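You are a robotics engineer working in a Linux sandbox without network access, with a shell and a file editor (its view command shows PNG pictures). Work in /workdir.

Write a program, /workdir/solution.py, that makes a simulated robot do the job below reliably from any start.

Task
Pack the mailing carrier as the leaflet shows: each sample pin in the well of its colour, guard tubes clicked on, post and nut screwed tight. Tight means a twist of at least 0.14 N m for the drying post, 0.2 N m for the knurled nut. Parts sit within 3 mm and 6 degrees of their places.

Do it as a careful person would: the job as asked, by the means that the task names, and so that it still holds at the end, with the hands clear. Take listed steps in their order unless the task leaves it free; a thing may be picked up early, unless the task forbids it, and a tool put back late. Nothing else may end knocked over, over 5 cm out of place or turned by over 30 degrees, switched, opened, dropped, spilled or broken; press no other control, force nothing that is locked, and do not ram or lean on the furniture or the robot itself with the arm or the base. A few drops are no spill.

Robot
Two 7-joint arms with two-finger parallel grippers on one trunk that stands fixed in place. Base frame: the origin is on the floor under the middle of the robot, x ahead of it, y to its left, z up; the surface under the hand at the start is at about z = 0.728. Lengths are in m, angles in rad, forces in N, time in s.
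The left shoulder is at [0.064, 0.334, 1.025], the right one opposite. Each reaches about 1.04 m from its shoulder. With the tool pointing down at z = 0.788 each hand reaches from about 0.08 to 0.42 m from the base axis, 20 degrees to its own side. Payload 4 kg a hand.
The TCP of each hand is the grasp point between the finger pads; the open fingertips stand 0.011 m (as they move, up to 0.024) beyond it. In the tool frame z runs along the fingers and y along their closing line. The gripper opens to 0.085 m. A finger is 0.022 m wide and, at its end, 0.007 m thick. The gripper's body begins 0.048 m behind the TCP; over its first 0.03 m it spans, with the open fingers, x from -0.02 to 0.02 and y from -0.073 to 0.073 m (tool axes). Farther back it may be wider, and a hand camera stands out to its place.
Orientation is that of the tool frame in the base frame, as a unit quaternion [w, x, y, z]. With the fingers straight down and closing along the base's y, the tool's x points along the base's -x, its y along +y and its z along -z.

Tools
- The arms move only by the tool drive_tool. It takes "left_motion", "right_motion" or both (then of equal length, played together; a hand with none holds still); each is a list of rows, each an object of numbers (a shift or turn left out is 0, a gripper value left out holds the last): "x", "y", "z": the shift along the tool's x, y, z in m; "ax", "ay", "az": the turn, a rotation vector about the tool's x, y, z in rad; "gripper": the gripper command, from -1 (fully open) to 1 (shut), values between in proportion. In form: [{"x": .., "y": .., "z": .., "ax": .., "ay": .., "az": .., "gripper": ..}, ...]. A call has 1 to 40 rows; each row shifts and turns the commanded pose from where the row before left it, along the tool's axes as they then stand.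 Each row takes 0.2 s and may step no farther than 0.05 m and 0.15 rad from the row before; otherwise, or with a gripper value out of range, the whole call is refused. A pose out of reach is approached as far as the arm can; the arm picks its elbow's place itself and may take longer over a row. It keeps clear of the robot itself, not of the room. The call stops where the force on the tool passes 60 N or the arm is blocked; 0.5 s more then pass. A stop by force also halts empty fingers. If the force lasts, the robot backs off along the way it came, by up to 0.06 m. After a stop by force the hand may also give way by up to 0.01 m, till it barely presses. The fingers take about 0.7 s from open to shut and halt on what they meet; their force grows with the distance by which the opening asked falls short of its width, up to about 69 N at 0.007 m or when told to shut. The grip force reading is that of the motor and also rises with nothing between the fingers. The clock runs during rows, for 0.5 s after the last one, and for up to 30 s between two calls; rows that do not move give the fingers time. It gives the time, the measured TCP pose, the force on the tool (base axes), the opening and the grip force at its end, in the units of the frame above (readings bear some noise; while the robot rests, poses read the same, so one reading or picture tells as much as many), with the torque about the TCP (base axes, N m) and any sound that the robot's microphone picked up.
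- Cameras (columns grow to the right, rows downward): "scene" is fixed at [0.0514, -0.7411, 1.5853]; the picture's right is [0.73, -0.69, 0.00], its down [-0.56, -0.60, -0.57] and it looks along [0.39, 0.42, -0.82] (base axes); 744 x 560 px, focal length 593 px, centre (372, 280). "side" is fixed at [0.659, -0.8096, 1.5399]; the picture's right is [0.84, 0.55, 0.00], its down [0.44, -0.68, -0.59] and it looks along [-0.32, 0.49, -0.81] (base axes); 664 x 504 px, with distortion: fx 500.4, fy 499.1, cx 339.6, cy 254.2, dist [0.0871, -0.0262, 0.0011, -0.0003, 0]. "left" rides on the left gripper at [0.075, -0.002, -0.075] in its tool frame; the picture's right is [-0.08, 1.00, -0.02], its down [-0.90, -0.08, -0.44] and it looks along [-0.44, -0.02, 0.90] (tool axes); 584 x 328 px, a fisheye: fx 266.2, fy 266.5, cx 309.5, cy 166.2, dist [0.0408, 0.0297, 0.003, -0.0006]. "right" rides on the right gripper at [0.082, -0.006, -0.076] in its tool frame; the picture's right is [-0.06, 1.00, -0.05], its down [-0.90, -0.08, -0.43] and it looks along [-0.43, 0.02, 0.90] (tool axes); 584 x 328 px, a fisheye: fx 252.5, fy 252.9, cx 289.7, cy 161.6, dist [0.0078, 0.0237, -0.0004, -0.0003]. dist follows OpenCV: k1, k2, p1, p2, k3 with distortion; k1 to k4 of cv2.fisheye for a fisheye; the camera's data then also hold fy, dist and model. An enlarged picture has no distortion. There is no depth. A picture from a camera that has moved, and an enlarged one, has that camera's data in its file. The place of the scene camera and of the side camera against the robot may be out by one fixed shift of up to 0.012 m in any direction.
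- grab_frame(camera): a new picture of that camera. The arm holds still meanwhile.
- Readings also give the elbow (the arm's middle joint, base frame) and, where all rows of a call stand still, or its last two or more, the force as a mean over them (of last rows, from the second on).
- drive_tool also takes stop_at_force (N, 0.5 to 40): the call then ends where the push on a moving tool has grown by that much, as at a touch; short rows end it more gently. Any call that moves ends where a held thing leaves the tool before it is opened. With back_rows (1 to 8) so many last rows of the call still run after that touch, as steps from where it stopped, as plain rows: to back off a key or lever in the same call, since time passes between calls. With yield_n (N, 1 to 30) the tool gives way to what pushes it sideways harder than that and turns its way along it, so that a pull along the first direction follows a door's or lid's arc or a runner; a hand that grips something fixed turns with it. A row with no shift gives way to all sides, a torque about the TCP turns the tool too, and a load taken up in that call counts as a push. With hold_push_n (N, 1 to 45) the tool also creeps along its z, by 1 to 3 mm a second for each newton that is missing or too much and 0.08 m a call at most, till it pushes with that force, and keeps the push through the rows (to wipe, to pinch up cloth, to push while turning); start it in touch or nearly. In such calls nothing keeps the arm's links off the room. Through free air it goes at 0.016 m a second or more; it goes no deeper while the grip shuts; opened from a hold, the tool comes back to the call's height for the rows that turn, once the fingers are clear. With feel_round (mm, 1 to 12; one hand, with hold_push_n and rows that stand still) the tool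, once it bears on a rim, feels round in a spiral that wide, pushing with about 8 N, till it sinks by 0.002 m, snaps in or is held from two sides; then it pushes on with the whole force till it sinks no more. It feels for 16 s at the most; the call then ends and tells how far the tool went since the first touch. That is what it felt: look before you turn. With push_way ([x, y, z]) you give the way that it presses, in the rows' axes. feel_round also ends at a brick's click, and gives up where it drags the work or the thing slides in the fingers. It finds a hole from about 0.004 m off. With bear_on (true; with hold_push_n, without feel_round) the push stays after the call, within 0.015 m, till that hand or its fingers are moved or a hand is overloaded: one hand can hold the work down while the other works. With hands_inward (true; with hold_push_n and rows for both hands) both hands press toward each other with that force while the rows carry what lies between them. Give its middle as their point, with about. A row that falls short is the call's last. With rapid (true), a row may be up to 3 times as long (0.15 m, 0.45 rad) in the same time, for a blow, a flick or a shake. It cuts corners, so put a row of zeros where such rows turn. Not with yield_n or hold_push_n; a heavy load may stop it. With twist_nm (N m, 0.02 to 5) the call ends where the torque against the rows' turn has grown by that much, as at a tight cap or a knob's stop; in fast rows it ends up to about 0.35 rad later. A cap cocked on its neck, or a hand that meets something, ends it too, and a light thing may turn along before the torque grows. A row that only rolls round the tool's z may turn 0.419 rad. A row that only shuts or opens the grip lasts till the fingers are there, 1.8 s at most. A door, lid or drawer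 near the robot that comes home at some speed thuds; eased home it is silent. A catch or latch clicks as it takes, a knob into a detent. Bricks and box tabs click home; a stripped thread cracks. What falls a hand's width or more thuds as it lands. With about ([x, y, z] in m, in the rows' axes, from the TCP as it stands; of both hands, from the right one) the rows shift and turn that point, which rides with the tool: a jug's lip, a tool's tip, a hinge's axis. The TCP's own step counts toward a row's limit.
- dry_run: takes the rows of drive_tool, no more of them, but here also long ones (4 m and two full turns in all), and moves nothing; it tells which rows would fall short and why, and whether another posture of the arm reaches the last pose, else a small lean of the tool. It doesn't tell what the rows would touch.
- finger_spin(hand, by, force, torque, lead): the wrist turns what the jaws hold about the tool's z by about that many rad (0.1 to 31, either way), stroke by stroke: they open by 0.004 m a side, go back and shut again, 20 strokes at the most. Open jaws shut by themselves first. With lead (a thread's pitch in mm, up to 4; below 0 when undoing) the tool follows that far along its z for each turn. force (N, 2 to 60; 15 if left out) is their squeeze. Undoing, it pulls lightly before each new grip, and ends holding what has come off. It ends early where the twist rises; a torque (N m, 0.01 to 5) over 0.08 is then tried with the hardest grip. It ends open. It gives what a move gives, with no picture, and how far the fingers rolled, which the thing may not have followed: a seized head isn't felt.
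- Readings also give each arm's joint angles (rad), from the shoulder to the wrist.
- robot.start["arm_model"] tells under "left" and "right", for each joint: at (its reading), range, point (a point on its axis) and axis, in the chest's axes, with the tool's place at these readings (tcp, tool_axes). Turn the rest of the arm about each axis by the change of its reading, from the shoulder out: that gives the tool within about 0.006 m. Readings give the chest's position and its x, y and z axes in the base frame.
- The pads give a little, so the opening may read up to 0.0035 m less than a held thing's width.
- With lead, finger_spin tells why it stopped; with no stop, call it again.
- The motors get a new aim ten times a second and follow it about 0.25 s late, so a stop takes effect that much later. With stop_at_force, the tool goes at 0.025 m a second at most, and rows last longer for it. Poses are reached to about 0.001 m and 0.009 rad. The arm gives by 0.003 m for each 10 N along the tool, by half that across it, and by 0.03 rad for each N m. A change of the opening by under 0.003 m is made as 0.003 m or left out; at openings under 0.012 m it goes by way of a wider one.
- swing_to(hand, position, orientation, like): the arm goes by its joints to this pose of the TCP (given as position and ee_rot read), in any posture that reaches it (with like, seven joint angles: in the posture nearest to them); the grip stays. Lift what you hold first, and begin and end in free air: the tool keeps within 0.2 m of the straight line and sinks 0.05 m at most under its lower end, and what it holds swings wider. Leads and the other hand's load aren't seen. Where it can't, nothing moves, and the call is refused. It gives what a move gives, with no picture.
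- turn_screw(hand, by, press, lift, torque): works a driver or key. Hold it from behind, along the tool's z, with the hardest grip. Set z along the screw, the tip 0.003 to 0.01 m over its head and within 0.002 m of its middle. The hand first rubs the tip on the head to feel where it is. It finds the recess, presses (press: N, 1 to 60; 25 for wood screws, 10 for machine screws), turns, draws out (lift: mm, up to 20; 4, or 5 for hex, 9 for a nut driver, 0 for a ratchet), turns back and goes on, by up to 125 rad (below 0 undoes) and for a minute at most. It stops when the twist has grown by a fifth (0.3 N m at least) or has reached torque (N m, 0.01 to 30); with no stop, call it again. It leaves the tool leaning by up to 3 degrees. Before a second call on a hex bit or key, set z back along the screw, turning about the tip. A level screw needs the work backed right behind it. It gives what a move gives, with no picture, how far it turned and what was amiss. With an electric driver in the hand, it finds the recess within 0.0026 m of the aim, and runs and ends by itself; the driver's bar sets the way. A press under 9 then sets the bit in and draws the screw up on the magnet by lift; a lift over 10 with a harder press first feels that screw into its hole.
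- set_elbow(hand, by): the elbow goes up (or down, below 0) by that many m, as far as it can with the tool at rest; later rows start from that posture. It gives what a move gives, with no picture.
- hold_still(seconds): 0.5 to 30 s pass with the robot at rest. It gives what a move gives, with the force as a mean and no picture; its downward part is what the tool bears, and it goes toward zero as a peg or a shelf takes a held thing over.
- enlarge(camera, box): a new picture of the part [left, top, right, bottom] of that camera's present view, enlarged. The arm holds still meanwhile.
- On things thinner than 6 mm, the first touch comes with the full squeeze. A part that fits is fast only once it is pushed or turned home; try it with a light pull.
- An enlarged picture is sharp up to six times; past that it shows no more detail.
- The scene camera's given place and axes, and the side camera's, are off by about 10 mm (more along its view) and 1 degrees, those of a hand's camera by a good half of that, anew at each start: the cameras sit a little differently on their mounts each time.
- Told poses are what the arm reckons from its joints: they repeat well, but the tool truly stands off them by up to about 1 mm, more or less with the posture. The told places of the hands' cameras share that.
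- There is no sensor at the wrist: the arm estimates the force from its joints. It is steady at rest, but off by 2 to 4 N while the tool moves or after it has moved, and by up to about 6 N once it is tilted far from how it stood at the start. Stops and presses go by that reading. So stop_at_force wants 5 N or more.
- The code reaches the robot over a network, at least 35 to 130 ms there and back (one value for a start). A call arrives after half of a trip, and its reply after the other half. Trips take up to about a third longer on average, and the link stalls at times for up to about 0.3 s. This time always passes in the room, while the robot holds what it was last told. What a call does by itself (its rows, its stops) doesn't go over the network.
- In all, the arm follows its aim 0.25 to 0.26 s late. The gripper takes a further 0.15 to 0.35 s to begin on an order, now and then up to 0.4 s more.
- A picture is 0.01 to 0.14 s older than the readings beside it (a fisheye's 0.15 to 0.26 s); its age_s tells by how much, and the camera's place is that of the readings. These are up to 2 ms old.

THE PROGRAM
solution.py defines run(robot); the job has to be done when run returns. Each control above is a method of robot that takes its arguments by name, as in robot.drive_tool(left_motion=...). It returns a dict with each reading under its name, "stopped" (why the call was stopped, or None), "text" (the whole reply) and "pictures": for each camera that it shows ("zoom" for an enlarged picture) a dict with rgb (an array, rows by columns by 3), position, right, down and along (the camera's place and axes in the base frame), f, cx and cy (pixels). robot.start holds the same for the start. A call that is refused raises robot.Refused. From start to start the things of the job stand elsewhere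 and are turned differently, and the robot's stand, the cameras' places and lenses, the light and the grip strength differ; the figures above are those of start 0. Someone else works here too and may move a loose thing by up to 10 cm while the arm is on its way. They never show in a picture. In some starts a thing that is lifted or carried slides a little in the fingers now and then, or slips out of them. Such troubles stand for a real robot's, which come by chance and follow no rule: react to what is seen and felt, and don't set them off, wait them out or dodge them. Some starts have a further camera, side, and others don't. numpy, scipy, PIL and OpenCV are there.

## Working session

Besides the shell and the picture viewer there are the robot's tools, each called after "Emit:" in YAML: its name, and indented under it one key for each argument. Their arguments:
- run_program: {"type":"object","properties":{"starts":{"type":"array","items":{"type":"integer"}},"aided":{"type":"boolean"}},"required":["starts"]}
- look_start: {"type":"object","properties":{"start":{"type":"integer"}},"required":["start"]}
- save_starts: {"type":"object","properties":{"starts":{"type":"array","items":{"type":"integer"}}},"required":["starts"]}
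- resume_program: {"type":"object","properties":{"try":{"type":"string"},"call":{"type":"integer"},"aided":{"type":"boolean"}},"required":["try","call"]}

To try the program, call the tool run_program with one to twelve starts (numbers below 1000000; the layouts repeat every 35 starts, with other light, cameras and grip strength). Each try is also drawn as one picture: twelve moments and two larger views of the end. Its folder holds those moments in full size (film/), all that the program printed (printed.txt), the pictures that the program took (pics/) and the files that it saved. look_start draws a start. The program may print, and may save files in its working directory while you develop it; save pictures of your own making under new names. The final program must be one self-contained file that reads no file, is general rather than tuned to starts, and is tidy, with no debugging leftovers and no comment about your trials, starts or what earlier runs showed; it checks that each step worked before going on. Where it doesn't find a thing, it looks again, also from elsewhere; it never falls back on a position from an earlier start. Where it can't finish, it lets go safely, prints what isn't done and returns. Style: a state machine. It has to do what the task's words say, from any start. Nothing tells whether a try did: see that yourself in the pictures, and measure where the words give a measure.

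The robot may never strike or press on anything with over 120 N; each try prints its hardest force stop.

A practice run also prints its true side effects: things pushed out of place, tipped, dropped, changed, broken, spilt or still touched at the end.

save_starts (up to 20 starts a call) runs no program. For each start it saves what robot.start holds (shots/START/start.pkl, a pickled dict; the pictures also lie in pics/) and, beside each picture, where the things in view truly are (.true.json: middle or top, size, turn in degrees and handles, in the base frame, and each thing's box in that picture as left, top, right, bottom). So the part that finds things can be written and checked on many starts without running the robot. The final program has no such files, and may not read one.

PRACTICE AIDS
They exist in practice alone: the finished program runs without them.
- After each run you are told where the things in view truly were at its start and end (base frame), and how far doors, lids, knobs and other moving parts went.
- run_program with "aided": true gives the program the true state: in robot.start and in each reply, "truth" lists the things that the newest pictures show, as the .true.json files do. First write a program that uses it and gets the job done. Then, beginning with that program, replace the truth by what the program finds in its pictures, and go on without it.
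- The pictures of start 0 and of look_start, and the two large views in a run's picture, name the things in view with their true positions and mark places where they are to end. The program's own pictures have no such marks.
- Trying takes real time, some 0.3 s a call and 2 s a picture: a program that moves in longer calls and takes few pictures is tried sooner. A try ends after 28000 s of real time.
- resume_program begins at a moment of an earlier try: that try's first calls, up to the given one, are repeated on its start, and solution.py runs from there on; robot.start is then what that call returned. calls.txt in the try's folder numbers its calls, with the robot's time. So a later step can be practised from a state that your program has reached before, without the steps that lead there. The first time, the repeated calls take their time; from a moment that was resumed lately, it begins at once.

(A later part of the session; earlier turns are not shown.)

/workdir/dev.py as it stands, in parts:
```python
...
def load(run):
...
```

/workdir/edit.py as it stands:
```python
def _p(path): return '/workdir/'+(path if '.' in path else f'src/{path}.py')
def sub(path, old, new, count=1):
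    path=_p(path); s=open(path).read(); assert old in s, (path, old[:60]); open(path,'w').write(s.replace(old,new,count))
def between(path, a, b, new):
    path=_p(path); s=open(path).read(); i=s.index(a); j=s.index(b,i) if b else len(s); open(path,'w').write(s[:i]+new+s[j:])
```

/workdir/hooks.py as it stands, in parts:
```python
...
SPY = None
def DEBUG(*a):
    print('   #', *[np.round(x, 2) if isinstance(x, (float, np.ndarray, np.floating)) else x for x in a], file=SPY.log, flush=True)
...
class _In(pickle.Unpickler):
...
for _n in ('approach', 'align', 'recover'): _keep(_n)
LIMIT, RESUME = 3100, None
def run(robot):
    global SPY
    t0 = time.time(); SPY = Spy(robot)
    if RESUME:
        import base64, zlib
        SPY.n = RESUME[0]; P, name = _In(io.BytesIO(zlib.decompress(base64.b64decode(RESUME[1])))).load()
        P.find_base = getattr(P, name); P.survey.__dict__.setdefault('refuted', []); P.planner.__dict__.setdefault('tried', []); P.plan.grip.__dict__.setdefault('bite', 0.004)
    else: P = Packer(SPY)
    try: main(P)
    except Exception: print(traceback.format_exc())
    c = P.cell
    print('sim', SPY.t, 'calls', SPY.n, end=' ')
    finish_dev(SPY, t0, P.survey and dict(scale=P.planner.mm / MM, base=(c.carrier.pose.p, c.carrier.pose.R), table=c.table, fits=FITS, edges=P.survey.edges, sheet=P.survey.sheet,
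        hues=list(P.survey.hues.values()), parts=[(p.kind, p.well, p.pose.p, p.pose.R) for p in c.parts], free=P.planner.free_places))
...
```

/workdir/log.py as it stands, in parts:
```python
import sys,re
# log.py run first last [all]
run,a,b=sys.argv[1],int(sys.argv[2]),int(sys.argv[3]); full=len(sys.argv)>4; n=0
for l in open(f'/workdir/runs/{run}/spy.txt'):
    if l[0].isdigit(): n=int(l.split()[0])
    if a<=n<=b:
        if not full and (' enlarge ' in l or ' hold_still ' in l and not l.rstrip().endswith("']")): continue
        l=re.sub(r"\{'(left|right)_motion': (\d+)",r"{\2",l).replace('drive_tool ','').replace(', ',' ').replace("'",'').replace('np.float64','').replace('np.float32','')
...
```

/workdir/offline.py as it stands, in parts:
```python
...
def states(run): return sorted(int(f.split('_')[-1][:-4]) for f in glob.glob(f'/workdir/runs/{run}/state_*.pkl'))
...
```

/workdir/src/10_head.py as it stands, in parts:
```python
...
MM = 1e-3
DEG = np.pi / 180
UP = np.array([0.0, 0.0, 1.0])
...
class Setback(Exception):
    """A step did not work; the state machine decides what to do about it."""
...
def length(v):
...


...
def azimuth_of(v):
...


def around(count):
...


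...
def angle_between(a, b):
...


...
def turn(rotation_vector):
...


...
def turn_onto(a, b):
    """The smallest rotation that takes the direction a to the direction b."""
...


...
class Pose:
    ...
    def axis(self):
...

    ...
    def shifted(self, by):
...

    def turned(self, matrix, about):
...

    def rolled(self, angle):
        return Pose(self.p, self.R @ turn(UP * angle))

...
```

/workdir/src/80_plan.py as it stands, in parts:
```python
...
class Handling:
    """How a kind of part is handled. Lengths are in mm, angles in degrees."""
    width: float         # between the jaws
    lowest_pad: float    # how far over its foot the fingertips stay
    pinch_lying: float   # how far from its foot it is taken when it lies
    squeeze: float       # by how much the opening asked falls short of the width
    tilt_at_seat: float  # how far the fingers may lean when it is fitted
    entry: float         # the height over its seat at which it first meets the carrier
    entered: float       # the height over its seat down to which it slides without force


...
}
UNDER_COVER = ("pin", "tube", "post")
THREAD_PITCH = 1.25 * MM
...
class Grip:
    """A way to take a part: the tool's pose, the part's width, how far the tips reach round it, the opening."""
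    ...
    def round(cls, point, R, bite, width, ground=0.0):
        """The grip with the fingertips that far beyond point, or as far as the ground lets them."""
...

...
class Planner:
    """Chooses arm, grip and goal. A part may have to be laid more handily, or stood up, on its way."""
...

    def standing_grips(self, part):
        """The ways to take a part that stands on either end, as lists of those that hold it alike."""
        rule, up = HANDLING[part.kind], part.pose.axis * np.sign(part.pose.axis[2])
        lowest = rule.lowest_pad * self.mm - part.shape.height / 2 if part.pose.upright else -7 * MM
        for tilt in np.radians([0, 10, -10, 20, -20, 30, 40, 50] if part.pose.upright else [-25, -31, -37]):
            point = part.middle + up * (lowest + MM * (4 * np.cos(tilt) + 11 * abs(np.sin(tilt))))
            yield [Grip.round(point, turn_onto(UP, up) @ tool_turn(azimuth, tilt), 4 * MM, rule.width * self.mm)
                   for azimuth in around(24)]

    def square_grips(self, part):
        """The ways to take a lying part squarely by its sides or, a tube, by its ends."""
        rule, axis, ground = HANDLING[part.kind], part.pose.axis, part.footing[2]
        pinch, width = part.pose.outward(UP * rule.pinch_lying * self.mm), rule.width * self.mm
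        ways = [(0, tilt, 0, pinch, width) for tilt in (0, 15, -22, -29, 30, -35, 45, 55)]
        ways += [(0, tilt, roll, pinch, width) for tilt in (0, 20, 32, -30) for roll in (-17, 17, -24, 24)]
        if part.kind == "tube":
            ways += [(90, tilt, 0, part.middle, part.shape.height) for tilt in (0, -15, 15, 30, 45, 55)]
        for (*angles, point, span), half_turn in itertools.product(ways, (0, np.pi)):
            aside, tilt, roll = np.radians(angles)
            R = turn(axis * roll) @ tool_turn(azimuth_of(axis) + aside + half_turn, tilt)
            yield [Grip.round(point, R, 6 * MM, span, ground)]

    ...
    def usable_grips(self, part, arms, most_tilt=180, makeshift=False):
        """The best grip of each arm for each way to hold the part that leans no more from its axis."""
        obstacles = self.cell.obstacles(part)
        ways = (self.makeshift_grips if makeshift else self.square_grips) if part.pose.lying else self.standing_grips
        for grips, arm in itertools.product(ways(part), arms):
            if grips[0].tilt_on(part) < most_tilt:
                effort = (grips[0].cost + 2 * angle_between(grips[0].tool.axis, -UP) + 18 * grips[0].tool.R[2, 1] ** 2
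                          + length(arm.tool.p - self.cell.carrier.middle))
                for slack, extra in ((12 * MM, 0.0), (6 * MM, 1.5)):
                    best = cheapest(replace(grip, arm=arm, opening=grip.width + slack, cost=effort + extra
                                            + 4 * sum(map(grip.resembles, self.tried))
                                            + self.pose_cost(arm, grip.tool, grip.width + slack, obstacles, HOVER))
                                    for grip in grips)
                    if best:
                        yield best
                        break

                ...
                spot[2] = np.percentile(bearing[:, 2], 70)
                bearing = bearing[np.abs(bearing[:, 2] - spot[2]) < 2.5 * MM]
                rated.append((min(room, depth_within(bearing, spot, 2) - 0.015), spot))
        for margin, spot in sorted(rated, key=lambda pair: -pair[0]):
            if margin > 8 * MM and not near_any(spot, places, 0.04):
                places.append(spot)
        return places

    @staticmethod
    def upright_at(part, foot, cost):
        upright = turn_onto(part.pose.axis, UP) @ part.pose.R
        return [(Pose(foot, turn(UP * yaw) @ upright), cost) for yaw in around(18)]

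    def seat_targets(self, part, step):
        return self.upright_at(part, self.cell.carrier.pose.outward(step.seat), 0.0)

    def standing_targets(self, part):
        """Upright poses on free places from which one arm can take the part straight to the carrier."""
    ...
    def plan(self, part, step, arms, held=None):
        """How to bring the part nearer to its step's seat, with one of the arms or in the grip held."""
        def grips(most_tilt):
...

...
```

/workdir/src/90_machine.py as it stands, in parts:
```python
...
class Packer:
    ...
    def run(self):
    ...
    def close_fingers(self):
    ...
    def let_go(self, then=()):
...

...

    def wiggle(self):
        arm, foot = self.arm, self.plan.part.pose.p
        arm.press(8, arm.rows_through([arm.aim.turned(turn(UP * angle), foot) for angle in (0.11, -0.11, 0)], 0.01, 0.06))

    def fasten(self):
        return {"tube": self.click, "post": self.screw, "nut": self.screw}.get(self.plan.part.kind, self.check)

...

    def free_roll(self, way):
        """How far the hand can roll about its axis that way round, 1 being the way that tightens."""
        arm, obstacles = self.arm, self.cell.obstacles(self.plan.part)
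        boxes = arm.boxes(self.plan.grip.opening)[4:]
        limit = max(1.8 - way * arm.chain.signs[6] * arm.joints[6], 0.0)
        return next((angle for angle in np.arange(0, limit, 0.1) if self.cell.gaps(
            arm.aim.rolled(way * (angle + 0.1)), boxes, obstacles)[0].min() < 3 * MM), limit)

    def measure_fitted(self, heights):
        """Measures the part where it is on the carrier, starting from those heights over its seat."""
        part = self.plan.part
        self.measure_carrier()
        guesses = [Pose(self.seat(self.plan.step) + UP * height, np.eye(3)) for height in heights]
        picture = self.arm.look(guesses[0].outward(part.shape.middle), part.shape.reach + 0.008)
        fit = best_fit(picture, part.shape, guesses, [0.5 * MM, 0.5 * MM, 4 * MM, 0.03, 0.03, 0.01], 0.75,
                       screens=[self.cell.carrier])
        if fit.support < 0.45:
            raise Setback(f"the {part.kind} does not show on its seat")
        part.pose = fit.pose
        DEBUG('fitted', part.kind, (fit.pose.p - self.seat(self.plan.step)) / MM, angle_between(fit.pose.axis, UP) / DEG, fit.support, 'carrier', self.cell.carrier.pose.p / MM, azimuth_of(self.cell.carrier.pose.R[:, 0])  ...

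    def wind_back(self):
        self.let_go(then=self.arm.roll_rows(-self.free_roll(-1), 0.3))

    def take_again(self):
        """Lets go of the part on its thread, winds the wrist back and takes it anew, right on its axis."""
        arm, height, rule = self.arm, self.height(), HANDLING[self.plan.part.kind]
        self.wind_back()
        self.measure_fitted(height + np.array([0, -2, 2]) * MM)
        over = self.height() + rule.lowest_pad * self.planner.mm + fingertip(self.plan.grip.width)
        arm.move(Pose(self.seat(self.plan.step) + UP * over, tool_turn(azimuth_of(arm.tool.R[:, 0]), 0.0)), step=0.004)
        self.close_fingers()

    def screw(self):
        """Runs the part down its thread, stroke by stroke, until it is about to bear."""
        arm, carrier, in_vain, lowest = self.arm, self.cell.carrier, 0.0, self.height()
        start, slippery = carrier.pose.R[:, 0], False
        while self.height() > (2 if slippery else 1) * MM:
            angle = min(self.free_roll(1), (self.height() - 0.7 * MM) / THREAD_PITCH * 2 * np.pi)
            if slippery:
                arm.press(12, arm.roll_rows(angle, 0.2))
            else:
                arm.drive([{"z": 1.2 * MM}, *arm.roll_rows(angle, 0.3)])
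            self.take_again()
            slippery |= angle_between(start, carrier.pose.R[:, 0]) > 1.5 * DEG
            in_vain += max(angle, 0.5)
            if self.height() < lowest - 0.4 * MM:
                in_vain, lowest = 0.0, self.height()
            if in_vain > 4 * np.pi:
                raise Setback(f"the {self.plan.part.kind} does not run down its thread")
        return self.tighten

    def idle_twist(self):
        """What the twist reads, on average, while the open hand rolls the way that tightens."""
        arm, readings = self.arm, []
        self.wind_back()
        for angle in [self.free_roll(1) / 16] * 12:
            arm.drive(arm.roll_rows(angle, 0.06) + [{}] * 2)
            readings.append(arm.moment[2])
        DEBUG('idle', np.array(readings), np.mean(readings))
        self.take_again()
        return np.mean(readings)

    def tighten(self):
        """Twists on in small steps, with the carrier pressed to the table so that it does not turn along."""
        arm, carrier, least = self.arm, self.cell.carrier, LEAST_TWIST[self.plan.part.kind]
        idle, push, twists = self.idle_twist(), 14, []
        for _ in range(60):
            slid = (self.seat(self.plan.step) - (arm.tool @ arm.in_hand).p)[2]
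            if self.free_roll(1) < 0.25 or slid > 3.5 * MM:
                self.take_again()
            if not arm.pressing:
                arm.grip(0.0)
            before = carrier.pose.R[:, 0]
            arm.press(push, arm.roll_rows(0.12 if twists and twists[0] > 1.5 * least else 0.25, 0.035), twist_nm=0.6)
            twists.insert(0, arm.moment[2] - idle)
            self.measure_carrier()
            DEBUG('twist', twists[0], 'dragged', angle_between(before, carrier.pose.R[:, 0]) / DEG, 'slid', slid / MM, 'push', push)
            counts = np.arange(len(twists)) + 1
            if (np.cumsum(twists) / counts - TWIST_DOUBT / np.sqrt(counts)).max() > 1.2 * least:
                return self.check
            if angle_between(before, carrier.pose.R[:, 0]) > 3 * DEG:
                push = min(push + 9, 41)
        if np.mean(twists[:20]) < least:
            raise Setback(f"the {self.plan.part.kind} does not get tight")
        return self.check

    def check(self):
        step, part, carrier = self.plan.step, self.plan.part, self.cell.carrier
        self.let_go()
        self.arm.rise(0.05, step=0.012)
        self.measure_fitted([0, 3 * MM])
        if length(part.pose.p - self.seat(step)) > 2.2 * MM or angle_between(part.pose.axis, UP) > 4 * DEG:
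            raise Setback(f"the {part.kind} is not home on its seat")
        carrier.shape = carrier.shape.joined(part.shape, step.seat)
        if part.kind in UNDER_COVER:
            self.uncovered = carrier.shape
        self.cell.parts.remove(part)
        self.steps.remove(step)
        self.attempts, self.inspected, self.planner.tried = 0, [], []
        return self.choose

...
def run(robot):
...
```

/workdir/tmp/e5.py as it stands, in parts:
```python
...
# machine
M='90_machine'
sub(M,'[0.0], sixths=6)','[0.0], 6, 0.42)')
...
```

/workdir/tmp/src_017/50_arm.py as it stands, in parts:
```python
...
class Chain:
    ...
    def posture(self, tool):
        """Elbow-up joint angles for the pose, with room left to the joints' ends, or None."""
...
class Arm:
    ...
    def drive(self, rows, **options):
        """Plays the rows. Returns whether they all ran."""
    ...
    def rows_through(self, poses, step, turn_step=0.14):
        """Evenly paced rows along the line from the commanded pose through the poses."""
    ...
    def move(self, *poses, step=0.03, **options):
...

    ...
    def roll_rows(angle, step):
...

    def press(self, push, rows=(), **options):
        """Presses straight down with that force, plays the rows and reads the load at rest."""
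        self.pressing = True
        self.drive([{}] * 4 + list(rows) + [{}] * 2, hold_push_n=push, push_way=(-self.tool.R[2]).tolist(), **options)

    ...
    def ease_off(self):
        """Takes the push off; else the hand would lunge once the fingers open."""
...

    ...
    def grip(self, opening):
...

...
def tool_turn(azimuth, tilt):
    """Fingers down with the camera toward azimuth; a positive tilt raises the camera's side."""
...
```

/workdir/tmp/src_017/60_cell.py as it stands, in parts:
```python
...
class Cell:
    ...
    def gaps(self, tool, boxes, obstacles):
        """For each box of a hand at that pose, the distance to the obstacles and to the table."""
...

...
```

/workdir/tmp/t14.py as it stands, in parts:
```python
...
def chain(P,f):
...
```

```bash
cd /workdir && python - <<'E'
from edit import *
between('80_plan','    tilt_at_seat: float','UNDER_COVER =','''    tilt_cost: float     # how much it matters, for each radian, that the fingers lean
    tilt_at_seat: float  # how far the fingers may lean when it is fitted
    entry: float         # the height over its seat at which it first meets the carrier
    entered: float       # the height over its seat down to which it slides without force


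HANDLING = {
    "pin": Handling(22.5, 11.5, 15, 4, 2, 21, 10, 1.5),
    "tube": Handling(22.4, 13, 20, 5, 2, 21, 7, 2.5),
    "post": Handling(24.3, 56, 55, 5, 8, 21, 13, 7),
    "cover": Handling(35.6, 79, 85, 7, 2, 41, 60, 2.5),
    "washer": Handling(26, 1.5, 4, 4, 8, 21, 22, 6),
    "nut": Handling(28, 6, 11, 5, 8, 21, 13.7, 10),
}
''')
sub('80_plan','''                effort = (grips[0].cost + 2 * angle_between(grips[0].tool.axis, -UP) + 18 * grips[0].tool.R[2, 1] ** 2
                          + length(arm.tool.p - self.cell.carrier.middle))
''','''                effort = (grips[0].cost + HANDLING[part.kind].tilt_cost * angle_between(grips[0].tool.axis, -UP)
                          + 18 * grips[0].tool.R[2, 1] ** 2 + length(arm.tool.p - self.cell.carrier.middle))
''')
between('80_plan','    def standing_grips(self, part):','    def square_grips','''    def standing_grip(self, part, azimuth, tilt):
        """The grip on a part that stands on either end, with the pads as low as they may be."""
        rule, up = HANDLING[part.kind], part.pose.axis * np.sign(part.pose.axis[2])
        lowest = rule.lowest_pad * self.mm - part.shape.height / 2 if part.pose.upright else -7 * MM
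        point = part.middle + up * (lowest + MM * (4 * np.cos(tilt) + 11 * abs(np.sin(tilt))))
        return Grip.round(point, turn_onto(UP, up) @ tool_turn(azimuth, tilt), 4 * MM, rule.width * self.mm)

    def standing_grips(self, part):
        """The ways to take a standing part, as lists of those that hold it alike."""
        for tilt in np.radians([0, 10, -10, 20, -20, 30, 40, 50] if part.pose.upright else [-25, -31, -37]):
            yield [self.standing_grip(part, azimuth, tilt) for azimuth in around(24)]

''')
between('50_arm','    @staticmethod\n    def roll_rows','    def press(self','''    def rows_round(self, point, angles, turn_step=0.14):
        """Rows that turn the hand round the plumb line through point, clockwise from above, to these angles."""
        return self.rows_through([self.aim.swung(angle, point) for angle in angles], 0.01, turn_step)

''')
sub('10_head','''    def rolled(self, angle):''','''    def swung(self, angle, about):
        return self.turned(turn(-UP * angle), about)

    def rolled(self, angle):''')
between('90_machine','    def wiggle(self):','    def fasten(self):','''    def wiggle(self):
        self.arm.press(8, self.arm.rows_round(self.plan.part.pose.p, (-0.11, 0.11, 0), 0.06))

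''')
between('90_machine','    def free_roll(self, way):','    def measure_fitted','''    def free_turn(self, way, tool=None):
        """How far the hand can go round the seat that way, 1 being the way that tightens."""
        arm, seat, obstacles = self.arm, self.seat(self.plan.step), self.cell.obstacles(self.plan.part)
        boxes = arm.boxes(self.plan.grip.opening)[4:]
        limit = max(1.8 - way * arm.chain.signs[6] * arm.joints[6], 0.0)
        for angle in np.arange(0, limit, 0.1):
            pose = (tool or arm.aim).swung(way * (angle + 0.1), seat)
            if arm.chain.posture(pose) is None or self.cell.gaps(pose, boxes, obstacles)[0].min() < 3 * MM:
                return angle
        return limit

    def stroke(self, angle, turn_step=0.14):
        return self.arm.rows_round(self.seat(self.plan.step), np.linspace(0, angle, 20)[1:], turn_step)

''')
between('90_machine','    def wind_back(self):','    def tighten(self):','''    def wind_back(self):
        self.arm.ease_off()
        self.let_go(then=self.stroke(-self.free_turn(-1)))

    def take_again(self):
        """Lets go of the part on its thread, winds back and takes it anew; if it is far off, with a leaning hand."""
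        arm, height = self.arm, self.height()
        self.wind_back()
        self.measure_fitted(height + np.array([0, -2, 2]) * MM)
        plumb = replace(self.plan.part, pose=Pose(self.seat(self.plan.step) + UP * self.height(), np.eye(3)))
        tools = [self.planner.standing_grip(plumb, azimuth_of(arm.tool.R[:, 0]), tilt * DEG).tool
                 for tilt in (0, 7, 14, 21)]
        arm.move(max((tool for tool in tools if arm.chain.posture(tool.shifted(UP * 8 * MM)) is not None),
                     key=lambda tool: self.free_turn(1, tool) - 3 * tool.R[2, 0], default=tools[-1]), step=0.004)
        self.close_fingers()

    def screw(self):
        """Runs the part down its thread, stroke by stroke, until it is about to bear."""
        arm, carrier, in_vain, lowest = self.arm, self.cell.carrier, 0.0, self.height()
        start, slippery = carrier.pose.R[:, 0], False
        while self.height() > (1.6 if slippery else 1) * MM:
            rows = self.stroke(min(self.free_turn(1), (self.height() - 0.7 * MM) / THREAD_PITCH * 2 * np.pi))
            if slippery:
                arm.press(12, rows)
            else:
                arm.drive(arm.rows_through([arm.aim.shifted(-UP * 1.2 * MM)], 0.01) + rows)
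            self.take_again()
            slippery |= angle_between(start, carrier.pose.R[:, 0]) > 1.5 * DEG
            in_vain += max(len(rows) * 0.14, 0.5)
            if self.height() < lowest - 0.4 * MM:
                in_vain, lowest = 0.0, self.height()
            if in_vain > 4 * np.pi:
                raise Setback(f"the {self.plan.part.kind} does not run down its thread")
        return self.tighten

    def idle_twist(self):
        """What the twist reads, on average, while the open hand goes round the way that tightens."""
        arm, readings = self.arm, []
        self.wind_back()
        for angle in [self.free_turn(1) / 16] * 12:
            arm.drive(self.stroke(angle, 0.06) + [{}] * 2)
            readings.append(arm.moment[2])
        DEBUG('idle', np.array(readings), np.mean(readings))
        self.take_again()
        return np.mean(readings)

''')
sub('90_machine','''            rows = self.stroke(min(self.free_turn(1), (self.height() - 0.7 * MM) / THREAD_PITCH * 2 * np.pi))
            if slippery:
                arm.press(12, rows)
            else:
                arm.drive(arm.rows_through([arm.aim.shifted(-UP * 1.2 * MM)], 0.01) + rows)
''','''            angle = min(self.free_turn(1), (self.height() - 0.7 * MM) / THREAD_PITCH * 2 * np.pi)
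            if slippery:
                arm.press(12, self.stroke(angle))
            else:
                arm.drive(arm.rows_through([arm.aim.shifted(-UP * 1.2 * MM)], 0.01) + self.stroke(angle))
''')
sub('90_machine','max(len(rows) * 0.14, 0.5)','max(angle, 0.5)')
sub('90_machine','self.free_roll(1) < 0.25','self.free_turn(1) < 0.25')
sub('90_machine','arm.roll_rows(0.12 if','self.stroke(0.12 if')
E
grep -n "roll_rows\|free_roll" src/*.py hooks.py; python tmp/randplan.py 10 20; python - <<'E'
exec(open('/workdir/offline.py').read())
for s in (13,20,23,19,21): print(s,states(f'017_start{s}')[-20:])
E
python log.py 017_start19 0 2000 | grep -n "plan nut" | head -3; python log.py 017_start19 1040 1075 all | grep -v "enlarge\|hold_still\|# fit " | cut -c1-260 | head -20
```

```text
20 {'ok': 9, 'M': 1}
13 [709, 728, 741, 770, 789, 802, 827, 830, 833, 836, 839, 842, 845, 848, 851, 854, 857, 860, 863, 866]
20 [575, 588, 616, 639, 659, 672, 696, 700, 703, 706, 709, 712, 715, 719, 723, 726, 729, 733, 737, 740]
23 [615, 628, 654, 676, 695, 710, 732, 736, 740, 744, 748, 752, 756, 760, 764, 768, 772, 776, 780, 784]
19 [494, 513, 526, 552, 571, 584, 610, 629, 642, 668, 687, 700, 722, 735, 863, 876, 896, 909, 929, 942]
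21 [519, 534, 560, 584, 603, 617, 642, 666, 669, 679, 698, 713, 733, 746, 884, 898, 919, 932, 953, 966]
843: # plan nut None [475. 64. 736.] [.03 .04 1. ] right tilt -1 w 41 cost .8 1.8 to [.661 -.006 .87] cpu .23
845: # plan nut None [476. 66. 731.] [ .04 -.09 1. ] right tilt -3 w 41 cost 1.1 2.2 to [.661 -.006 .87] cpu .22
851: # plan nut None [476. 66. 730.] [ .02 -0. 1. ] right tilt -1 w 41 cost .8 1.8 to [.661 -.006 .87] cpu .11
1040 1522.3 tighten/idle_twist r {6} p [.6668 -.0067 .8702] F [-.7 1.1 .9] M [-.04 -.05 -.18] w .0409 .0 q [.3 1.2 -.7 .6 .6 1.5 1.6]
1041 1524.1 tighten/idle_twist r {6} p [.667 -.0059 .8696] F [-1.3 1.9 1.2] M [-.2 -.05 -.18] w .0409 .0 q [.3 1.2 -.7 .6 .6 1.5 1.4]
1042 1525.9 tighten/idle_twist r {6} p [.6669 -.0059 .8696] F [.2 1.8 .3] M [-.14 .2 -.14] w .0409 .1 q [.3 1.2 -.6 .6 .6 1.5 1.1]
1043 1527.7 tighten/idle_twist r {6} p [.667 -.0059 .8705] F [-.4 2.0 -.9] M [-.31 .07 -.15] w .0409 .0 q [.4 1.2 -.6 .6 .5 1.5 .9]
1044 1529.5 tighten/idle_twist r {6} p [.667 -.0063 .8697] F [.4 1.2 1.1] M [-.06 .15 -.15] w .0409 .1 q [.4 1.2 -.6 .6 .6 1.5 .7]
1045 1531.3 tighten/idle_twist r {6} p [.6671 -.0064 .87] F [-1.4 3.1 -.1] M [-.32 -.12 -.17] w .0409 .0 q [.4 1.2 -.6 .6 .5 1.5 .5]
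1046 1533.0 tighten/idle_twist r {6} p [.6669 -.0062 .8701] F [.4 1.8 .1] M [-.16 .22 -.12] w .0409 .1 q [.4 1.2 -.5 .6 .5 1.5 .3]
1047 1534.8 tighten/idle_twist r {6} p [.6665 -.006 .8699] F [-.7 1.7 .8] M [-.19 .13 -.04] w .0409 .1 q [.4 1.1 -.5 .6 .5 1.5 .1]
1048 1536.6 tighten/idle_twist r {6} p [.6667 -.0061 .8708] F [-1.0 .2 -.9] M [.05 .1 -.13] w .0409 .1 q [.4 1.1 -.5 .6 .4 1.5 -.2]
1049 1538.4 tighten/idle_twist r {6} p [.6673 -.0062 .8701] F [.0 .0 .2] M [-.01 .19 -.08] w .0409 .1 q [.4 1.1 -.4 .6 .4 1.5 -.4]
1050 1540.2 tighten/idle_twist r {6} p [.6674 -.0064 .8697] F [-.6 .2 -.3] M [-.07 .08 -.04] w .0409 .1 q [.4 1.1 -.4 .6 .4 1.5 -.6]
1051 1542.0 tighten/idle_twist r {6} p [.6672 -.0063 .8698] F [-.9 .8 .4] M [-.01 -.03 -.06] w .0409 .0 q [.4 1.1 -.4 .6 .3 1.5 -.8]
 # idle [-.18 -.18 -.14 -.15 -.15 -.17 -.12 -.04 -.13 -.08 -.04 -.06] -.12
1052 1545.4 take_again/wind_back/let_go r {10} p [.667 -.0058 .8703] F [.8 .6 .7] M [-.04 .22 -.12] w .0409 .0 q [.3 1.2 -.8 .6 .7 1.5 1.7]
 # fitted nut [ .18 -.02 .39] 1.15 .94 carrier [666.68 -6.12 720.82] 27.9 .52
1056 1548.1 tighten/idle_twist/take_again r {1} p [.6662 -.0063 .8695] F [-.6 1.2 .7] M [-.15 .03 -.11] w .0409 .1 q [.3 1.2 -.8 .6 .7 1.5 1.7]
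1057 1549.3 take_again/close_fingers/grip r {1} p [.6666 -.0061 .8695] F [-.3 1.6 -.2] M [-.16 .12 -.06] w .0289 30.4 q [.3 1.2 -.8 .6 .7 1.5 1.7]
1058 1550.0 tighten/grip r {1} p [.6665 -.0061 .8695] F [.5 1.4 -.6] M [-.14 .34 -.1] w .0289 52.1 q [.3 1.2 -.8 .6 .7 1.5 1.7]
1059 1552.8 tighten/press r {11 hold_push_n: 14 push_way: [.0021 .0055 .9999]} p [.6664 -.0061 .8695] F [-3.6 -.7 13.2] M [-.25 .37 .05] w .0289 51.3 q [.3 1.2 -.7 .6 .7 1.5 1.5]
 # twist .17 dragged .11 slid -.39 push 14
```

```bash
cd /workdir && cat build.sh; python - <<'E'
from edit import *
sub('90_machine','''        self.arm.ease_off()
        self.let_go(then=self.stroke''','''        self.let_go(then=self.stroke''')
E
cat exp_drops.py
```

```text
#!/bin/bash
# build.sh final | dev | exp  [run call]   (run call: embed that saved state, for resume_program)
cd /workdir
case $1 in final) cat src/*.py;; dev) cat src/*.py hooks.py;; exp) cat src/*.py hooks.py exp.py;; esac > solution.py
[ -n "$2" ] && python3 -c "
import base64,zlib;print('RESUME = ($3,',base64.b64encode(zlib.compress(open('runs/$2/state_$3.pkl','rb').read())),')')" >> solution.py
python3 -c "import solution" && (python3 -m pyflakes solution.py 2>/dev/null | head)

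# ---- experiment: let parts fall on purpose, to practise the recovery ----
_drive = Arm.drive
DROPS = None
def _dropping(self, rows, **options):
    global DROPS, RNG
    if DROPS is None:
        RNG = np.random.default_rng(int(abs(SPY.start['left_position'][0] + 7 * SPY.start['right_position'][1]) * 1e4) + SEED)
        DROPS = {'pin': [int(RNG.integers(0, 6))], 'tube': [int(RNG.integers(0, 6)), int(RNG.integers(7, 13))], str(RNG.choice(['washer', 'nut', 'washer', 'nut', 'post', 'cover'])): [0]}
    names = [f.name for f in traceback.extract_stack()]
    if self.load and 'carry' in names and 'go' in names and 'park' not in names and len(rows) > 3:
        kind = self.load.kind
        due = 0 in DROPS.get(kind, [])
        DROPS[kind] = [n - 1 for n in DROPS.get(kind, [])]
        if due:
            k = len(rows) - int(RNG.integers(1, 4)) if RNG.random() < 0.6 else int(RNG.integers(1, len(rows)))
            w = float(self.opening)
            _drive(self, rows[:k] + [self.grip_row(w + 0.012)] + [{}] * 3 + [self.grip_row(w - 0.0075)])
            r = SPY.grab_frame(camera='scene'); SPY.grab_frame(camera=self.side)
            T = [t for t in (r.get('truth') or []) if kind in t['name']]
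            t = min(T, key=lambda t: length(flat(np.array(t['centre']) - self.tool.p)), default=None)
            DEBUG('DROP', kind, 'from', self.tool.p * 1e3, 'truth', t and {k: t[k] for k in ('centre', 'tilt') if k in t})
            self.reply = dict(self.reply, stopped='dropped on purpose')
            return False
    return _drive(self, rows, **options)
Arm.drive = _dropping
SEED = 1
LIMIT = 4000
# ---- one tube is stood on its cap on purpose ----
FLIP = {'on': None}
_plan2 = Planner.plan
def _flip_plan(self, part, *a):
    if FLIP['on'] is None and part.kind == 'tube': FLIP['on'] = bool(RNG.random() < 0.6)
    if not (FLIP['on'] and part.kind == 'tube' and part.pose.lying): return _plan2(self, part, *a)
    true = part.pose; part.pose = true @ Pose(UP * part.shape.height, UPSIDE_DOWN[0])
    try: return _plan2(self, part, *a)
    finally: part.pose = true
Planner.plan = _flip_plan
_sd = Packer.set_down
def set_down(self):
    r = _sd(self); part = self.plan.part
    if FLIP['on'] and part.kind == 'tube' and part.pose.axis[2] < -0.7:
        FLIP['on'] = False; part.support = 0.0; DEBUG('DROP capdown', part.middle * 1e3)
    return r
Packer.set_down = set_down
_me = mouth_evidence
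def mouth_evidence(picture, tube, pose):
    e = _me(picture, tube, pose)
    key = (picture.n, pose.upright, *np.round(pose.p[:2] / 0.03))
    if key not in FLIP: FLIP[key] = 1; DEBUG('mouth', picture.n, np.round(pose.outward(tube.middle) * 1e3), pose.upright, 100 * e)
    return e
```

```bash
cd /workdir && cat > build.sh <<'E'
#!/bin/bash
# build.sh final | dev | exp  [run call]...   (run call: embed those saved states, for resume_program)
cd /workdir
case $1 in final) cat src/*.py;; dev) cat src/*.py hooks.py;; exp) cat src/*.py hooks.py exp.py;; esac > solution.py
shift
while [ -n "$1" ]; do python3 -c "
import base64,zlib;print('RESUME.append(($2,',base64.b64encode(zlib.compress(open('runs/$1/state_$2.pkl','rb').read())),'))')" >> solution.py; shift; shift; done
python3 -c "import solution" && (python3 -m pyflakes solution.py 2>/dev/null | head); ls -la solution.py
E
python - <<'E'
from edit import *
sub('hooks.py',"LIMIT, RESUME = 3100, None","LIMIT, RESUME = 3600, []")
sub('hooks.py',"        SPY.n = RESUME[0]; P, name = _In(io.BytesIO(zlib.decompress(base64.b64decode(RESUME[1])))).load()\n","""        r = robot.hold_still(seconds=0.5)
        n, (P, name) = min(((n, _In(io.BytesIO(zlib.decompress(base64.b64decode(b)))).load()) for n, b in RESUME),
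                           key=lambda x: sum(length(a.tool.p - r[a.side + '_position']) for a in x[1][0].cell.arms))
        SPY.n = n + 1
""")
E
./build.sh dev 017_start20 696 017_start13 827 017_start23 732
```

```text
-rw-r--r-- 1 agent agent 5407013 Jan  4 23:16 solution.py
```

Emit:
resume_program:
  try: "017_start20"
  call: 696

```text
start 20: the program ran to its end; ended at 2000 s after 577 calls; force stops 0; side effects: none; picture: runs/018_start20/film.png
truly, at the start (base frame, m): carrier base middle [0.701, 0.038, 0.74], turned 127.0 degrees; red sample pin middle [0.564, -0.047, 0.747], turned 116.0 degrees; yellow sample pin middle [0.522, 0.283, 0.747], turned -113.0 degrees; green sample pin middle [0.373, 0.059, 0.747], turned 79.0 degrees; blue sample pin middle [0.675, 0.152, 0.747], turned 65.0 degrees; orange sample pin middle [0.494, -0.09, 0.747], turned 52.0 degrees; purple sample pin middle [0.444, -0.037, 0.747], turned 164.0 degrees; carrier cover middle [0.826, -0.088, 0.772], turned -44.0 degrees; sealing washer middle [0.597, -0.079, 0.728], turned -101.0 degrees; guard tube middle [0.896, -0.222, 0.735], turned 134.0 degrees; guard tube middle [0.64, -0.262, 0.735], turned -28.0 degrees; guard tube middle [0.933, -0.149, 0.735], turned -65.0 degrees; guard tube middle [0.525, -0.129, 0.735], turned 125.0 degrees; guard tube middle [0.481, 0.216, 0.735], turned 100.0 degrees; guard tube middle [0.637, -0.042, 0.735], turned 108.0 degrees; drying post middle [0.598, 0.184, 0.796], turned -55.0 degrees
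truly, at the end (base frame, m): carrier base middle [0.707, 0.04, 0.74], turned 116.0 degrees; red sample pin middle [0.753, 0.037, 0.768], turned 145.0 degrees; yellow sample pin middle [0.733, 0.08, 0.768], turned -143.0 degrees; green sample pin middle [0.686, 0.082, 0.768], turned 127.0 degrees; blue sample pin middle [0.66, 0.043, 0.768], turned 55.0 degrees; orange sample pin middle [0.681, 0.001, 0.768], turned 20.0 degrees; purple sample pin middle [0.728, -0.002, 0.768], turned -87.0 degrees; carrier cover middle [0.706, 0.04, 0.788], turned -17.0 degrees; sealing washer middle [0.707, 0.04, 0.841], turned -104.0 degrees; guard tube middle [0.686, 0.082, 0.783], turned -107.0 degrees; guard tube middle [0.733, 0.08, 0.783], turned -177.0 degrees; guard tube middle [0.66, 0.043, 0.783], turned 123.0 degrees; guard tube middle [0.728, -0.002, 0.783], turned -164.0 degrees; guard tube middle [0.681, 0.001, 0.783], turned -130.0 degrees; guard tube middle [0.753, 0.037, 0.783], turned -122.0 degrees; drying post middle [0.707, 0.04, 0.801], turned 90.0 degrees
the carrier is packed
sim 2000.3 calls 1273 real 1944 {'drive_tool': 1387, 'hold_still': 178, 'enlarge': 195} cpu 186
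```

```bash
cd /workdir; cat > twist.sh <<'E'
#!/bin/bash
for r in "$@"; do echo "== $r"; grep -E "# (twist|idle|fitted (post|nut))" runs/$r/spy.txt | sed -E 's/.*idle.*\] /IDLE /; s/.*fitted (post|nut) \[ *\S+ +\S+ +(\S+) *\].*\] (\S+) .*/\1:\2@\3/; s/.*twist (\S+) dragged (\S+) slid (\S+) push (\S+)/T\1(d\2,p\4)/' | tr '\n' ' ' | sed -E 's/post://g;s/nut:/n/g;s/\(d0\.[0-4][0-9]*,p14\)//g;s/(@-?[0-9]+)\.[0-9]+/\1/g'; echo; done
E
chmod +x twist.sh; ./twist.sh 018_start20; python log.py 018_start20 690 2000 | grep -E "plan |SETBACK|stopped|heard|reach" | cut -c1-250
```

```text
== 018_start20
3.24@6 3.13@6 2.36@5 1.72@6 1.13@6 0.77@6 IDLE 0.24 0.65@6 T0.04 T0.13 T-0.0 T-0.06 T0.06 T-0.07 T0.03 T0.13 T0.11 T0.03 T-0.06 T0.01 T-0.04 T-0.07 -0.14@5 T0.1 T0.06 T0.34(d3.17,p14) T0.14(d0.07,p23) T0.41(d3.28,p23) -0.51@-0 n9.45@-0 n9.64@-1 n9.08@-1 n8.23@-1 n8.07@-1 n7.18@-1 n6.77@-1 n6.47@-1 n6.14@-1 n5.6@-1 n5.42@-1 n4.95@-1 n4.53@-1 n3.96@-1 n3.56@-1 n3.05@-1 n2.76@-1 n1.94@-1 n1.54@-1 n0.66@-1 IDLE -0.06 n0.62@-1 T-0.01 T-0.0 T0.17 T0.08 T-0.0 T0.07 T0.08 T0.12 T0.31 n0.68@-1 T0.32(d1.37,p14) T0.33 T0.31 T0.46 n1.51@-3 
 # plan tube None [ 933. -150. 736.] [ .43 -.9 0. ] right tilt 0 w 35 cost 38.9 62.2 to [.525 -.13 .76] cpu 4.22
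 # plan tube None [ 933. -150. 736.] [ .43 -.9 0. ] right tilt 0 w 35 cost 38.8 62.1 to [.525 -.13 .76] cpu 4.26
 # plan tube None [ 933. -150. 736.] [ .43 -.9 0. ] right tilt 0 w 35 cost 38.7 62.0 to [.525 -.13 .76] cpu 4.21
 # plan tube None [ 933. -150. 736.] [ .43 -.9 0. ] right tilt 45 w 47 cost 2.3 25.8 to [.525 -.13 .755] cpu 4.05
 # plan tube None [ 933. -150. 736.] [ .43 -.9 0. ] right tilt 45 w 47 cost 2.4 25.9 to [.525 -.13 .755] cpu 3.6
 # plan tube None [ 933. -150. 736.] [ .43 -.9 0. ] right tilt 45 w 47 cost 2.4 25.9 to [.525 -.13 .755] cpu 3.54
 # plan tube None [ 933. -149. 736.] [ .43 -.9 -0. ] right tilt 45 w 47 cost 2.3 25.9 to [.525 -.13 .755] cpu 3.5
 # plan tube None [ 933. -149. 775.] [ .43 -.9 -.01] right tilt 45 w 47 cost 2.3 25.8 to [.524 -.13 .755] cpu 3.51
 # plan tube None [ 524. -128. 736.] [ .31 -.95 0. ] right tilt -29 w 35 cost 1.7 12.7 to [.626 -.053 .753] cpu .2
 # plan tube None [ 524. -128. 736.] [ .31 -.95 0. ] right tilt -29 w 35 cost 1.7 12.6 to [.626 -.053 .753] cpu .21
 # plan tube None [ 526. -128. 735.] [ .31 -.95 0. ] right tilt -29 w 35 cost 1.7 12.7 to [.626 -.053 .753] cpu .21
 # plan tube None [ 526. -128. 775.] [ .32 -.95 .01] right tilt -29 w 35 cost 1.7 12.7 to [.626 -.054 .753] cpu .06
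 # plan tube None [636. -41. 741.] [0. 0. 1.] right tilt 10 w 35 cost .9 1.8 to [.655 .029 .805] cpu .75
 # plan tube None [637. -42. 742.] [-0. 0. 1.] right tilt 10 w 35 cost .9 1.8 to [.655 .029 .805] cpu .47
 # plan tube None [637. -42. 782.] [0. 0. 1.] right tilt 10 w 35 cost .9 1.8 to [.652 .032 .805] cpu .03
796 1173.9 click/press_home/press r {6 hold_push_n: 22 push_way: [-.1796 .0058 .9837]} p [.6521 .0323 .8046] F [-7.2 -3.4 21.2] M [-.36 .38 .07] w .0232 29.6 [heard: snap]
 # plan post None [598. 184. 796.] [-0. -0. 1.] left tilt 10 w 37 cost 2.4 3.1 to [.7 .039 .829] cpu .2
 # plan post None [598. 184. 788.] [-0. -0. 1.] left tilt 10 w 37 cost 2.1 2.7 to [.7 .039 .829] cpu .2
 # plan post None [597. 184. 796.] [ 0. -0. 1.] left tilt 10 w 37 cost 2.0 2.6 to [.7 .039 .829] cpu .16
 # plan post None [596. 183. 834.] [ 0. -.01 1. ] left tilt 10 w 37 cost 2.0 2.6 to [.7 .039 .829] cpu .02
 # plan cover None [500. 90. 788.] [0. 0. 1.] left tilt 10 w 49 cost .8 1.7 to [.702 .039 .846] cpu .22
 # plan cover None [500. 90. 788.] [-0. -0. 1.] left tilt 10 w 49 cost 1.0 1.9 to [.702 .039 .846] cpu .22
 # plan cover None [500. 90. 787.] [ 0. -0. 1.] left tilt 10 w 49 cost 1.0 1.9 to [.702 .039 .846] cpu .13
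 # plan cover None [499. 90. 827.] [0. 0. 1.] left tilt 10 w 49 cost 1.0 1.9 to [.702 .039 .846] cpu .01
 # plan washer None [597. -80. 728.] [-0. -0. 1.] left tilt 10 w 39 cost 2.0 3.1 to [.702 .038 .863] cpu .59
 # plan washer None [596. -79. 729.] [0. 0. 1.] left tilt 10 w 39 cost 2.1 3.2 to [.702 .038 .863] cpu .61
 # plan washer None [596. -79. 728.] [ 0. -0. 1.] left tilt 10 w 39 cost 2.0 3.2 to [.702 .038 .863] cpu .27
 # plan washer None [596. -79. 766.] [ .01 -0. 1. ] left tilt 10 w 39 cost 2.0 3.1 to [.702 .038 .863] cpu .01
 # plan nut None [ 716. -174. 741.] [0. 0. 1.] right tilt 10 w 41 cost 2.6 3.6 to [.702 .036 .876] cpu .24
 # plan nut None [ 715. -174. 743.] [ .08 -.04 1. ] right tilt 8 w 41 cost 1.7 2.6 to [.702 .036 .876] cpu .18
 # plan nut None [ 716. -174. 743.] [0. 0. 1.] right tilt 10 w 41 cost 2.1 3.1 to [.702 .036 .876] cpu .21
 # plan nut None [ 715. -174. 784.] [.01 .02 1. ] right tilt 10 w 41 cost 2.1 2.9 to [.701 .036 .876] cpu .0
1056 1603.8 insert r {9 stop_at_force: 8} p [.7026 .0353 .8869] F [-.1 .7 -1.0] M [-.15 -.02 .03] w .0293 18.4 ["stopped in row 9 (right hand): the force on the tool changed by as much as was asked; the commanded pose now lies on the rows line as far
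```

View /workdir/runs/018_start20/film.png

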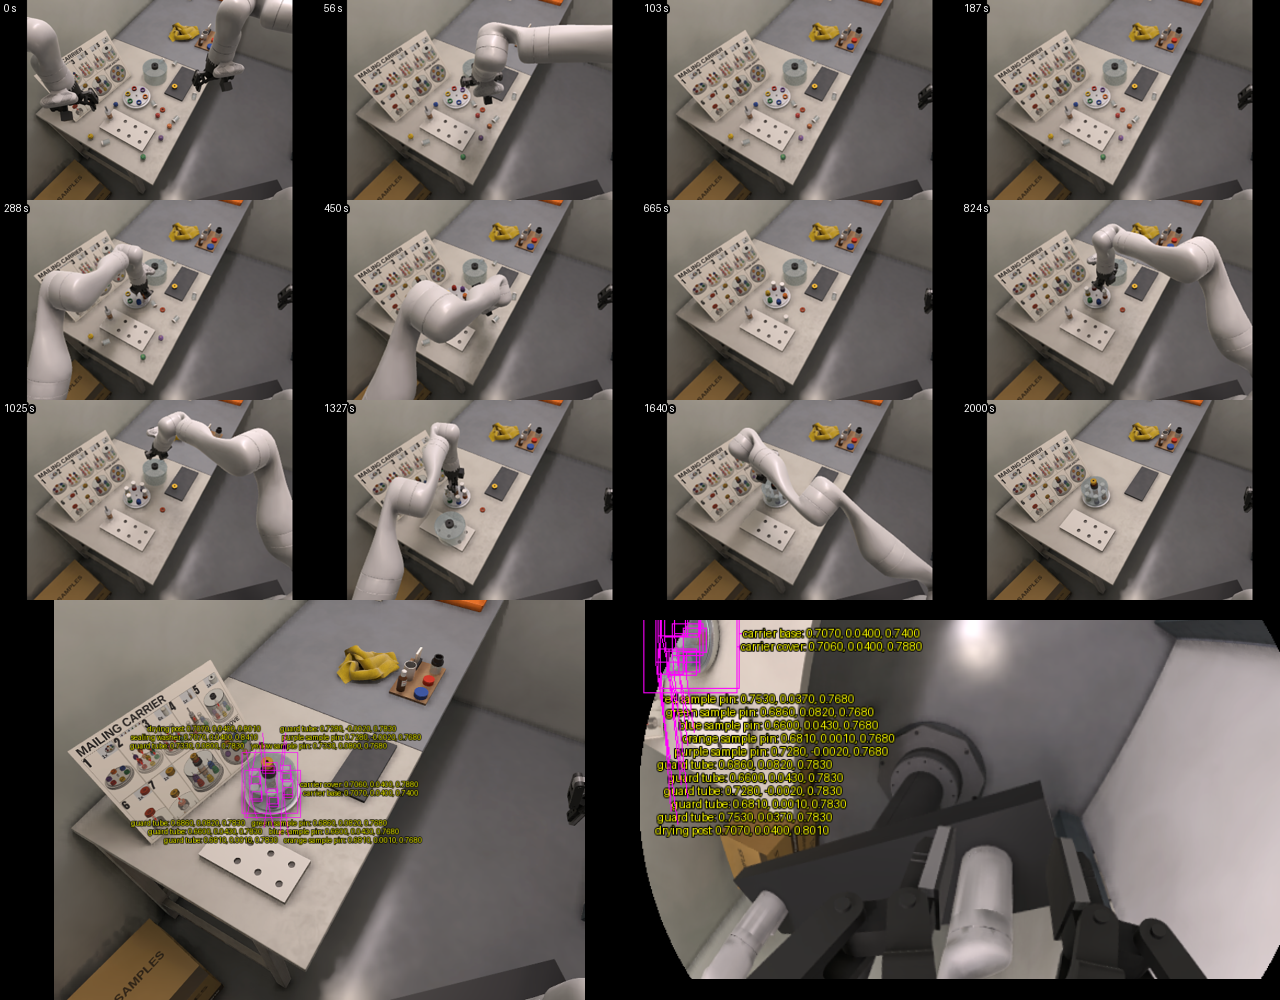

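```bash
cd /workdir && python - <<'E'
from edit import *
sub('90_machine','> 2.2 * MM or angle_between','> 2.8 * MM or angle_between')
sub('90_machine','.max() > 1.2 * least','.max() > 1.45 * least')
E
cp exp.py exp_wiggle.py; cat > exp.py <<'E'

# ---- experiment: makeshift grips only; stop after the tubes ----
Planner.make_room = lambda self, part: None
def main(P):
    P.steps[:] = [s for s in P.steps if s.kind == 'tube']
    P.run()
E
./build.sh exp 017_start20 696 017_start13 827 017_start23 732
```

```text
-rw-r--r-- 1 agent agent 5407209 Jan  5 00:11 solution.py
```

Emit:
resume_program:
  try: "017_start20"
  call: 696

```text
start 20: the program ran to its end; ended at 1137 s after 84 calls; force stops 0; side effects: none; picture: runs/019_start20/film.png
truly, at the start (base frame, m): carrier base middle [0.701, 0.038, 0.74], turned 127.0 degrees; red sample pin middle [0.564, -0.047, 0.747], turned 116.0 degrees; yellow sample pin middle [0.522, 0.283, 0.747], turned -113.0 degrees; green sample pin middle [0.373, 0.059, 0.747], turned 79.0 degrees; blue sample pin middle [0.675, 0.152, 0.747], turned 65.0 degrees; orange sample pin middle [0.494, -0.09, 0.747], turned 52.0 degrees; purple sample pin middle [0.444, -0.037, 0.747], turned 164.0 degrees; carrier cover middle [0.826, -0.088, 0.772], turned -44.0 degrees; sealing washer middle [0.597, -0.079, 0.728], turned -101.0 degrees; guard tube middle [0.896, -0.222, 0.735], turned 134.0 degrees; guard tube middle [0.64, -0.262, 0.735], turned -28.0 degrees; guard tube middle [0.933, -0.149, 0.735], turned -65.0 degrees; guard tube middle [0.525, -0.129, 0.735], turned 125.0 degrees; guard tube middle [0.481, 0.216, 0.735], turned 100.0 degrees; guard tube middle [0.637, -0.042, 0.735], turned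 108.0 degrees; drying post middle [0.598, 0.184, 0.796], turned -55.0 degrees
truly, at the end (base frame, m): carrier base middle [0.702, 0.038, 0.74], turned 126.0 degrees; red sample pin middle [0.749, 0.043, 0.768], turned 155.0 degrees; yellow sample pin middle [0.722, 0.082, 0.768], turned -133.0 degrees; green sample pin middle [0.675, 0.077, 0.768], turned 137.0 degrees; blue sample pin middle [0.656, 0.034, 0.768], turned 65.0 degrees; orange sample pin middle [0.684, -0.005, 0.768], turned 30.0 degrees; purple sample pin middle [0.73, 0.0, 0.768], turned -77.0 degrees; carrier cover middle [0.826, -0.088, 0.772], turned -44.0 degrees; sealing washer middle [0.597, -0.079, 0.728], turned -101.0 degrees; guard tube middle [0.675, 0.077, 0.783], turned -97.0 degrees; guard tube middle [0.722, 0.082, 0.783], turned -168.0 degrees; guard tube middle [0.656, 0.034, 0.783], turned 151.0 degrees; guard tube middle [0.73, 0.0, 0.783], turned -154.0 degrees; guard tube middle [0.684, -0.005, 0.783], turned -120.0 degrees; guard tube middle [0.749, 0.043, 0.783], turned -112.0 degrees; drying post middle [0.598, 0.184, 0.796], turned -55.0 degrees
the carrier is packed
sim 1137.1 calls 780 real 223 {'drive_tool': 128, 'hold_still': 20, 'enlarge': 20} cpu 54
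```

Emit:
resume_program:
  try: "017_start13"
  call: 827

```text
start 13: the program ran to its end; ended at 1341 s after 91 calls; force stops 0; side effects: none; picture: runs/020_start13/film.png
truly, at the start (base frame, m): carrier base middle [0.633, 0.05, 0.756], turned 137.0 degrees; red sample pin middle [0.678, 0.208, 0.763], turned 84.0 degrees; yellow sample pin middle [0.515, 0.281, 0.763], turned -6.0 degrees; green sample pin middle [0.368, 0.148, 0.763], turned 82.0 degrees; blue sample pin middle [0.828, 0.109, 0.763], turned -30.0 degrees; orange sample pin middle [0.45, 0.011, 0.763], turned -176.0 degrees; purple sample pin middle [0.706, 0.166, 0.763], turned 30.0 degrees; carrier cover middle [0.812, -0.065, 0.788], turned -57.0 degrees; sealing washer middle [0.423, 0.051, 0.744], turned 24.0 degrees; guard tube middle [0.533, 0.006, 0.751], turned 57.0 degrees; guard tube middle [0.884, -0.15, 0.751], turned 178.0 degrees; guard tube middle [0.518, -0.087, 0.751], turned 143.0 degrees; guard tube middle [0.57, -0.116, 0.751], turned -35.0 degrees; guard tube middle [0.682, -0.203, 0.761], turned -90.0 degrees; guard tube middle [0.704, -0.304, 0.751], turned 177.0 degrees; drying post middle [0.622, 0.257, 0.812], turned 160.0 degrees
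truly, at the end (base frame, m): carrier base middle [0.633, 0.05, 0.756], turned 137.0 degrees; red sample pin middle [0.679, 0.064, 0.784], turned 44.0 degrees; yellow sample pin middle [0.644, 0.096, 0.784], turned -85.0 degrees; green sample pin middle [0.599, 0.083, 0.784], turned 119.0 degrees; blue sample pin middle [0.588, 0.037, 0.784], turned -49.0 degrees; orange sample pin middle [0.623, 0.004, 0.784], turned -116.0 degrees; purple sample pin middle [0.668, 0.018, 0.784], turned 49.0 degrees; carrier cover middle [0.812, -0.065, 0.788], turned -57.0 degrees; sealing washer middle [0.423, 0.051, 0.744], turned 24.0 degrees; guard tube middle [0.644, 0.096, 0.799], turned 118.0 degrees; guard tube middle [0.588, 0.037, 0.799], turned -75.0 degrees; guard tube middle [0.668, 0.018, 0.799], turned -98.0 degrees; guard tube middle [0.679, 0.064, 0.799], turned 167.0 degrees; guard tube middle [0.623, 0.004, 0.799], turned -131.0 degrees; guard tube middle [0.599, 0.083, 0.799], turned -63.0 degrees; drying post middle [0.622, 0.256, 0.812], turned 160.0 degrees
the carrier is packed
sim 1340.5 calls 918 real 235 {'drive_tool': 132, 'hold_still': 18, 'enlarge': 19, 'set_elbow': 7} cpu 59
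```

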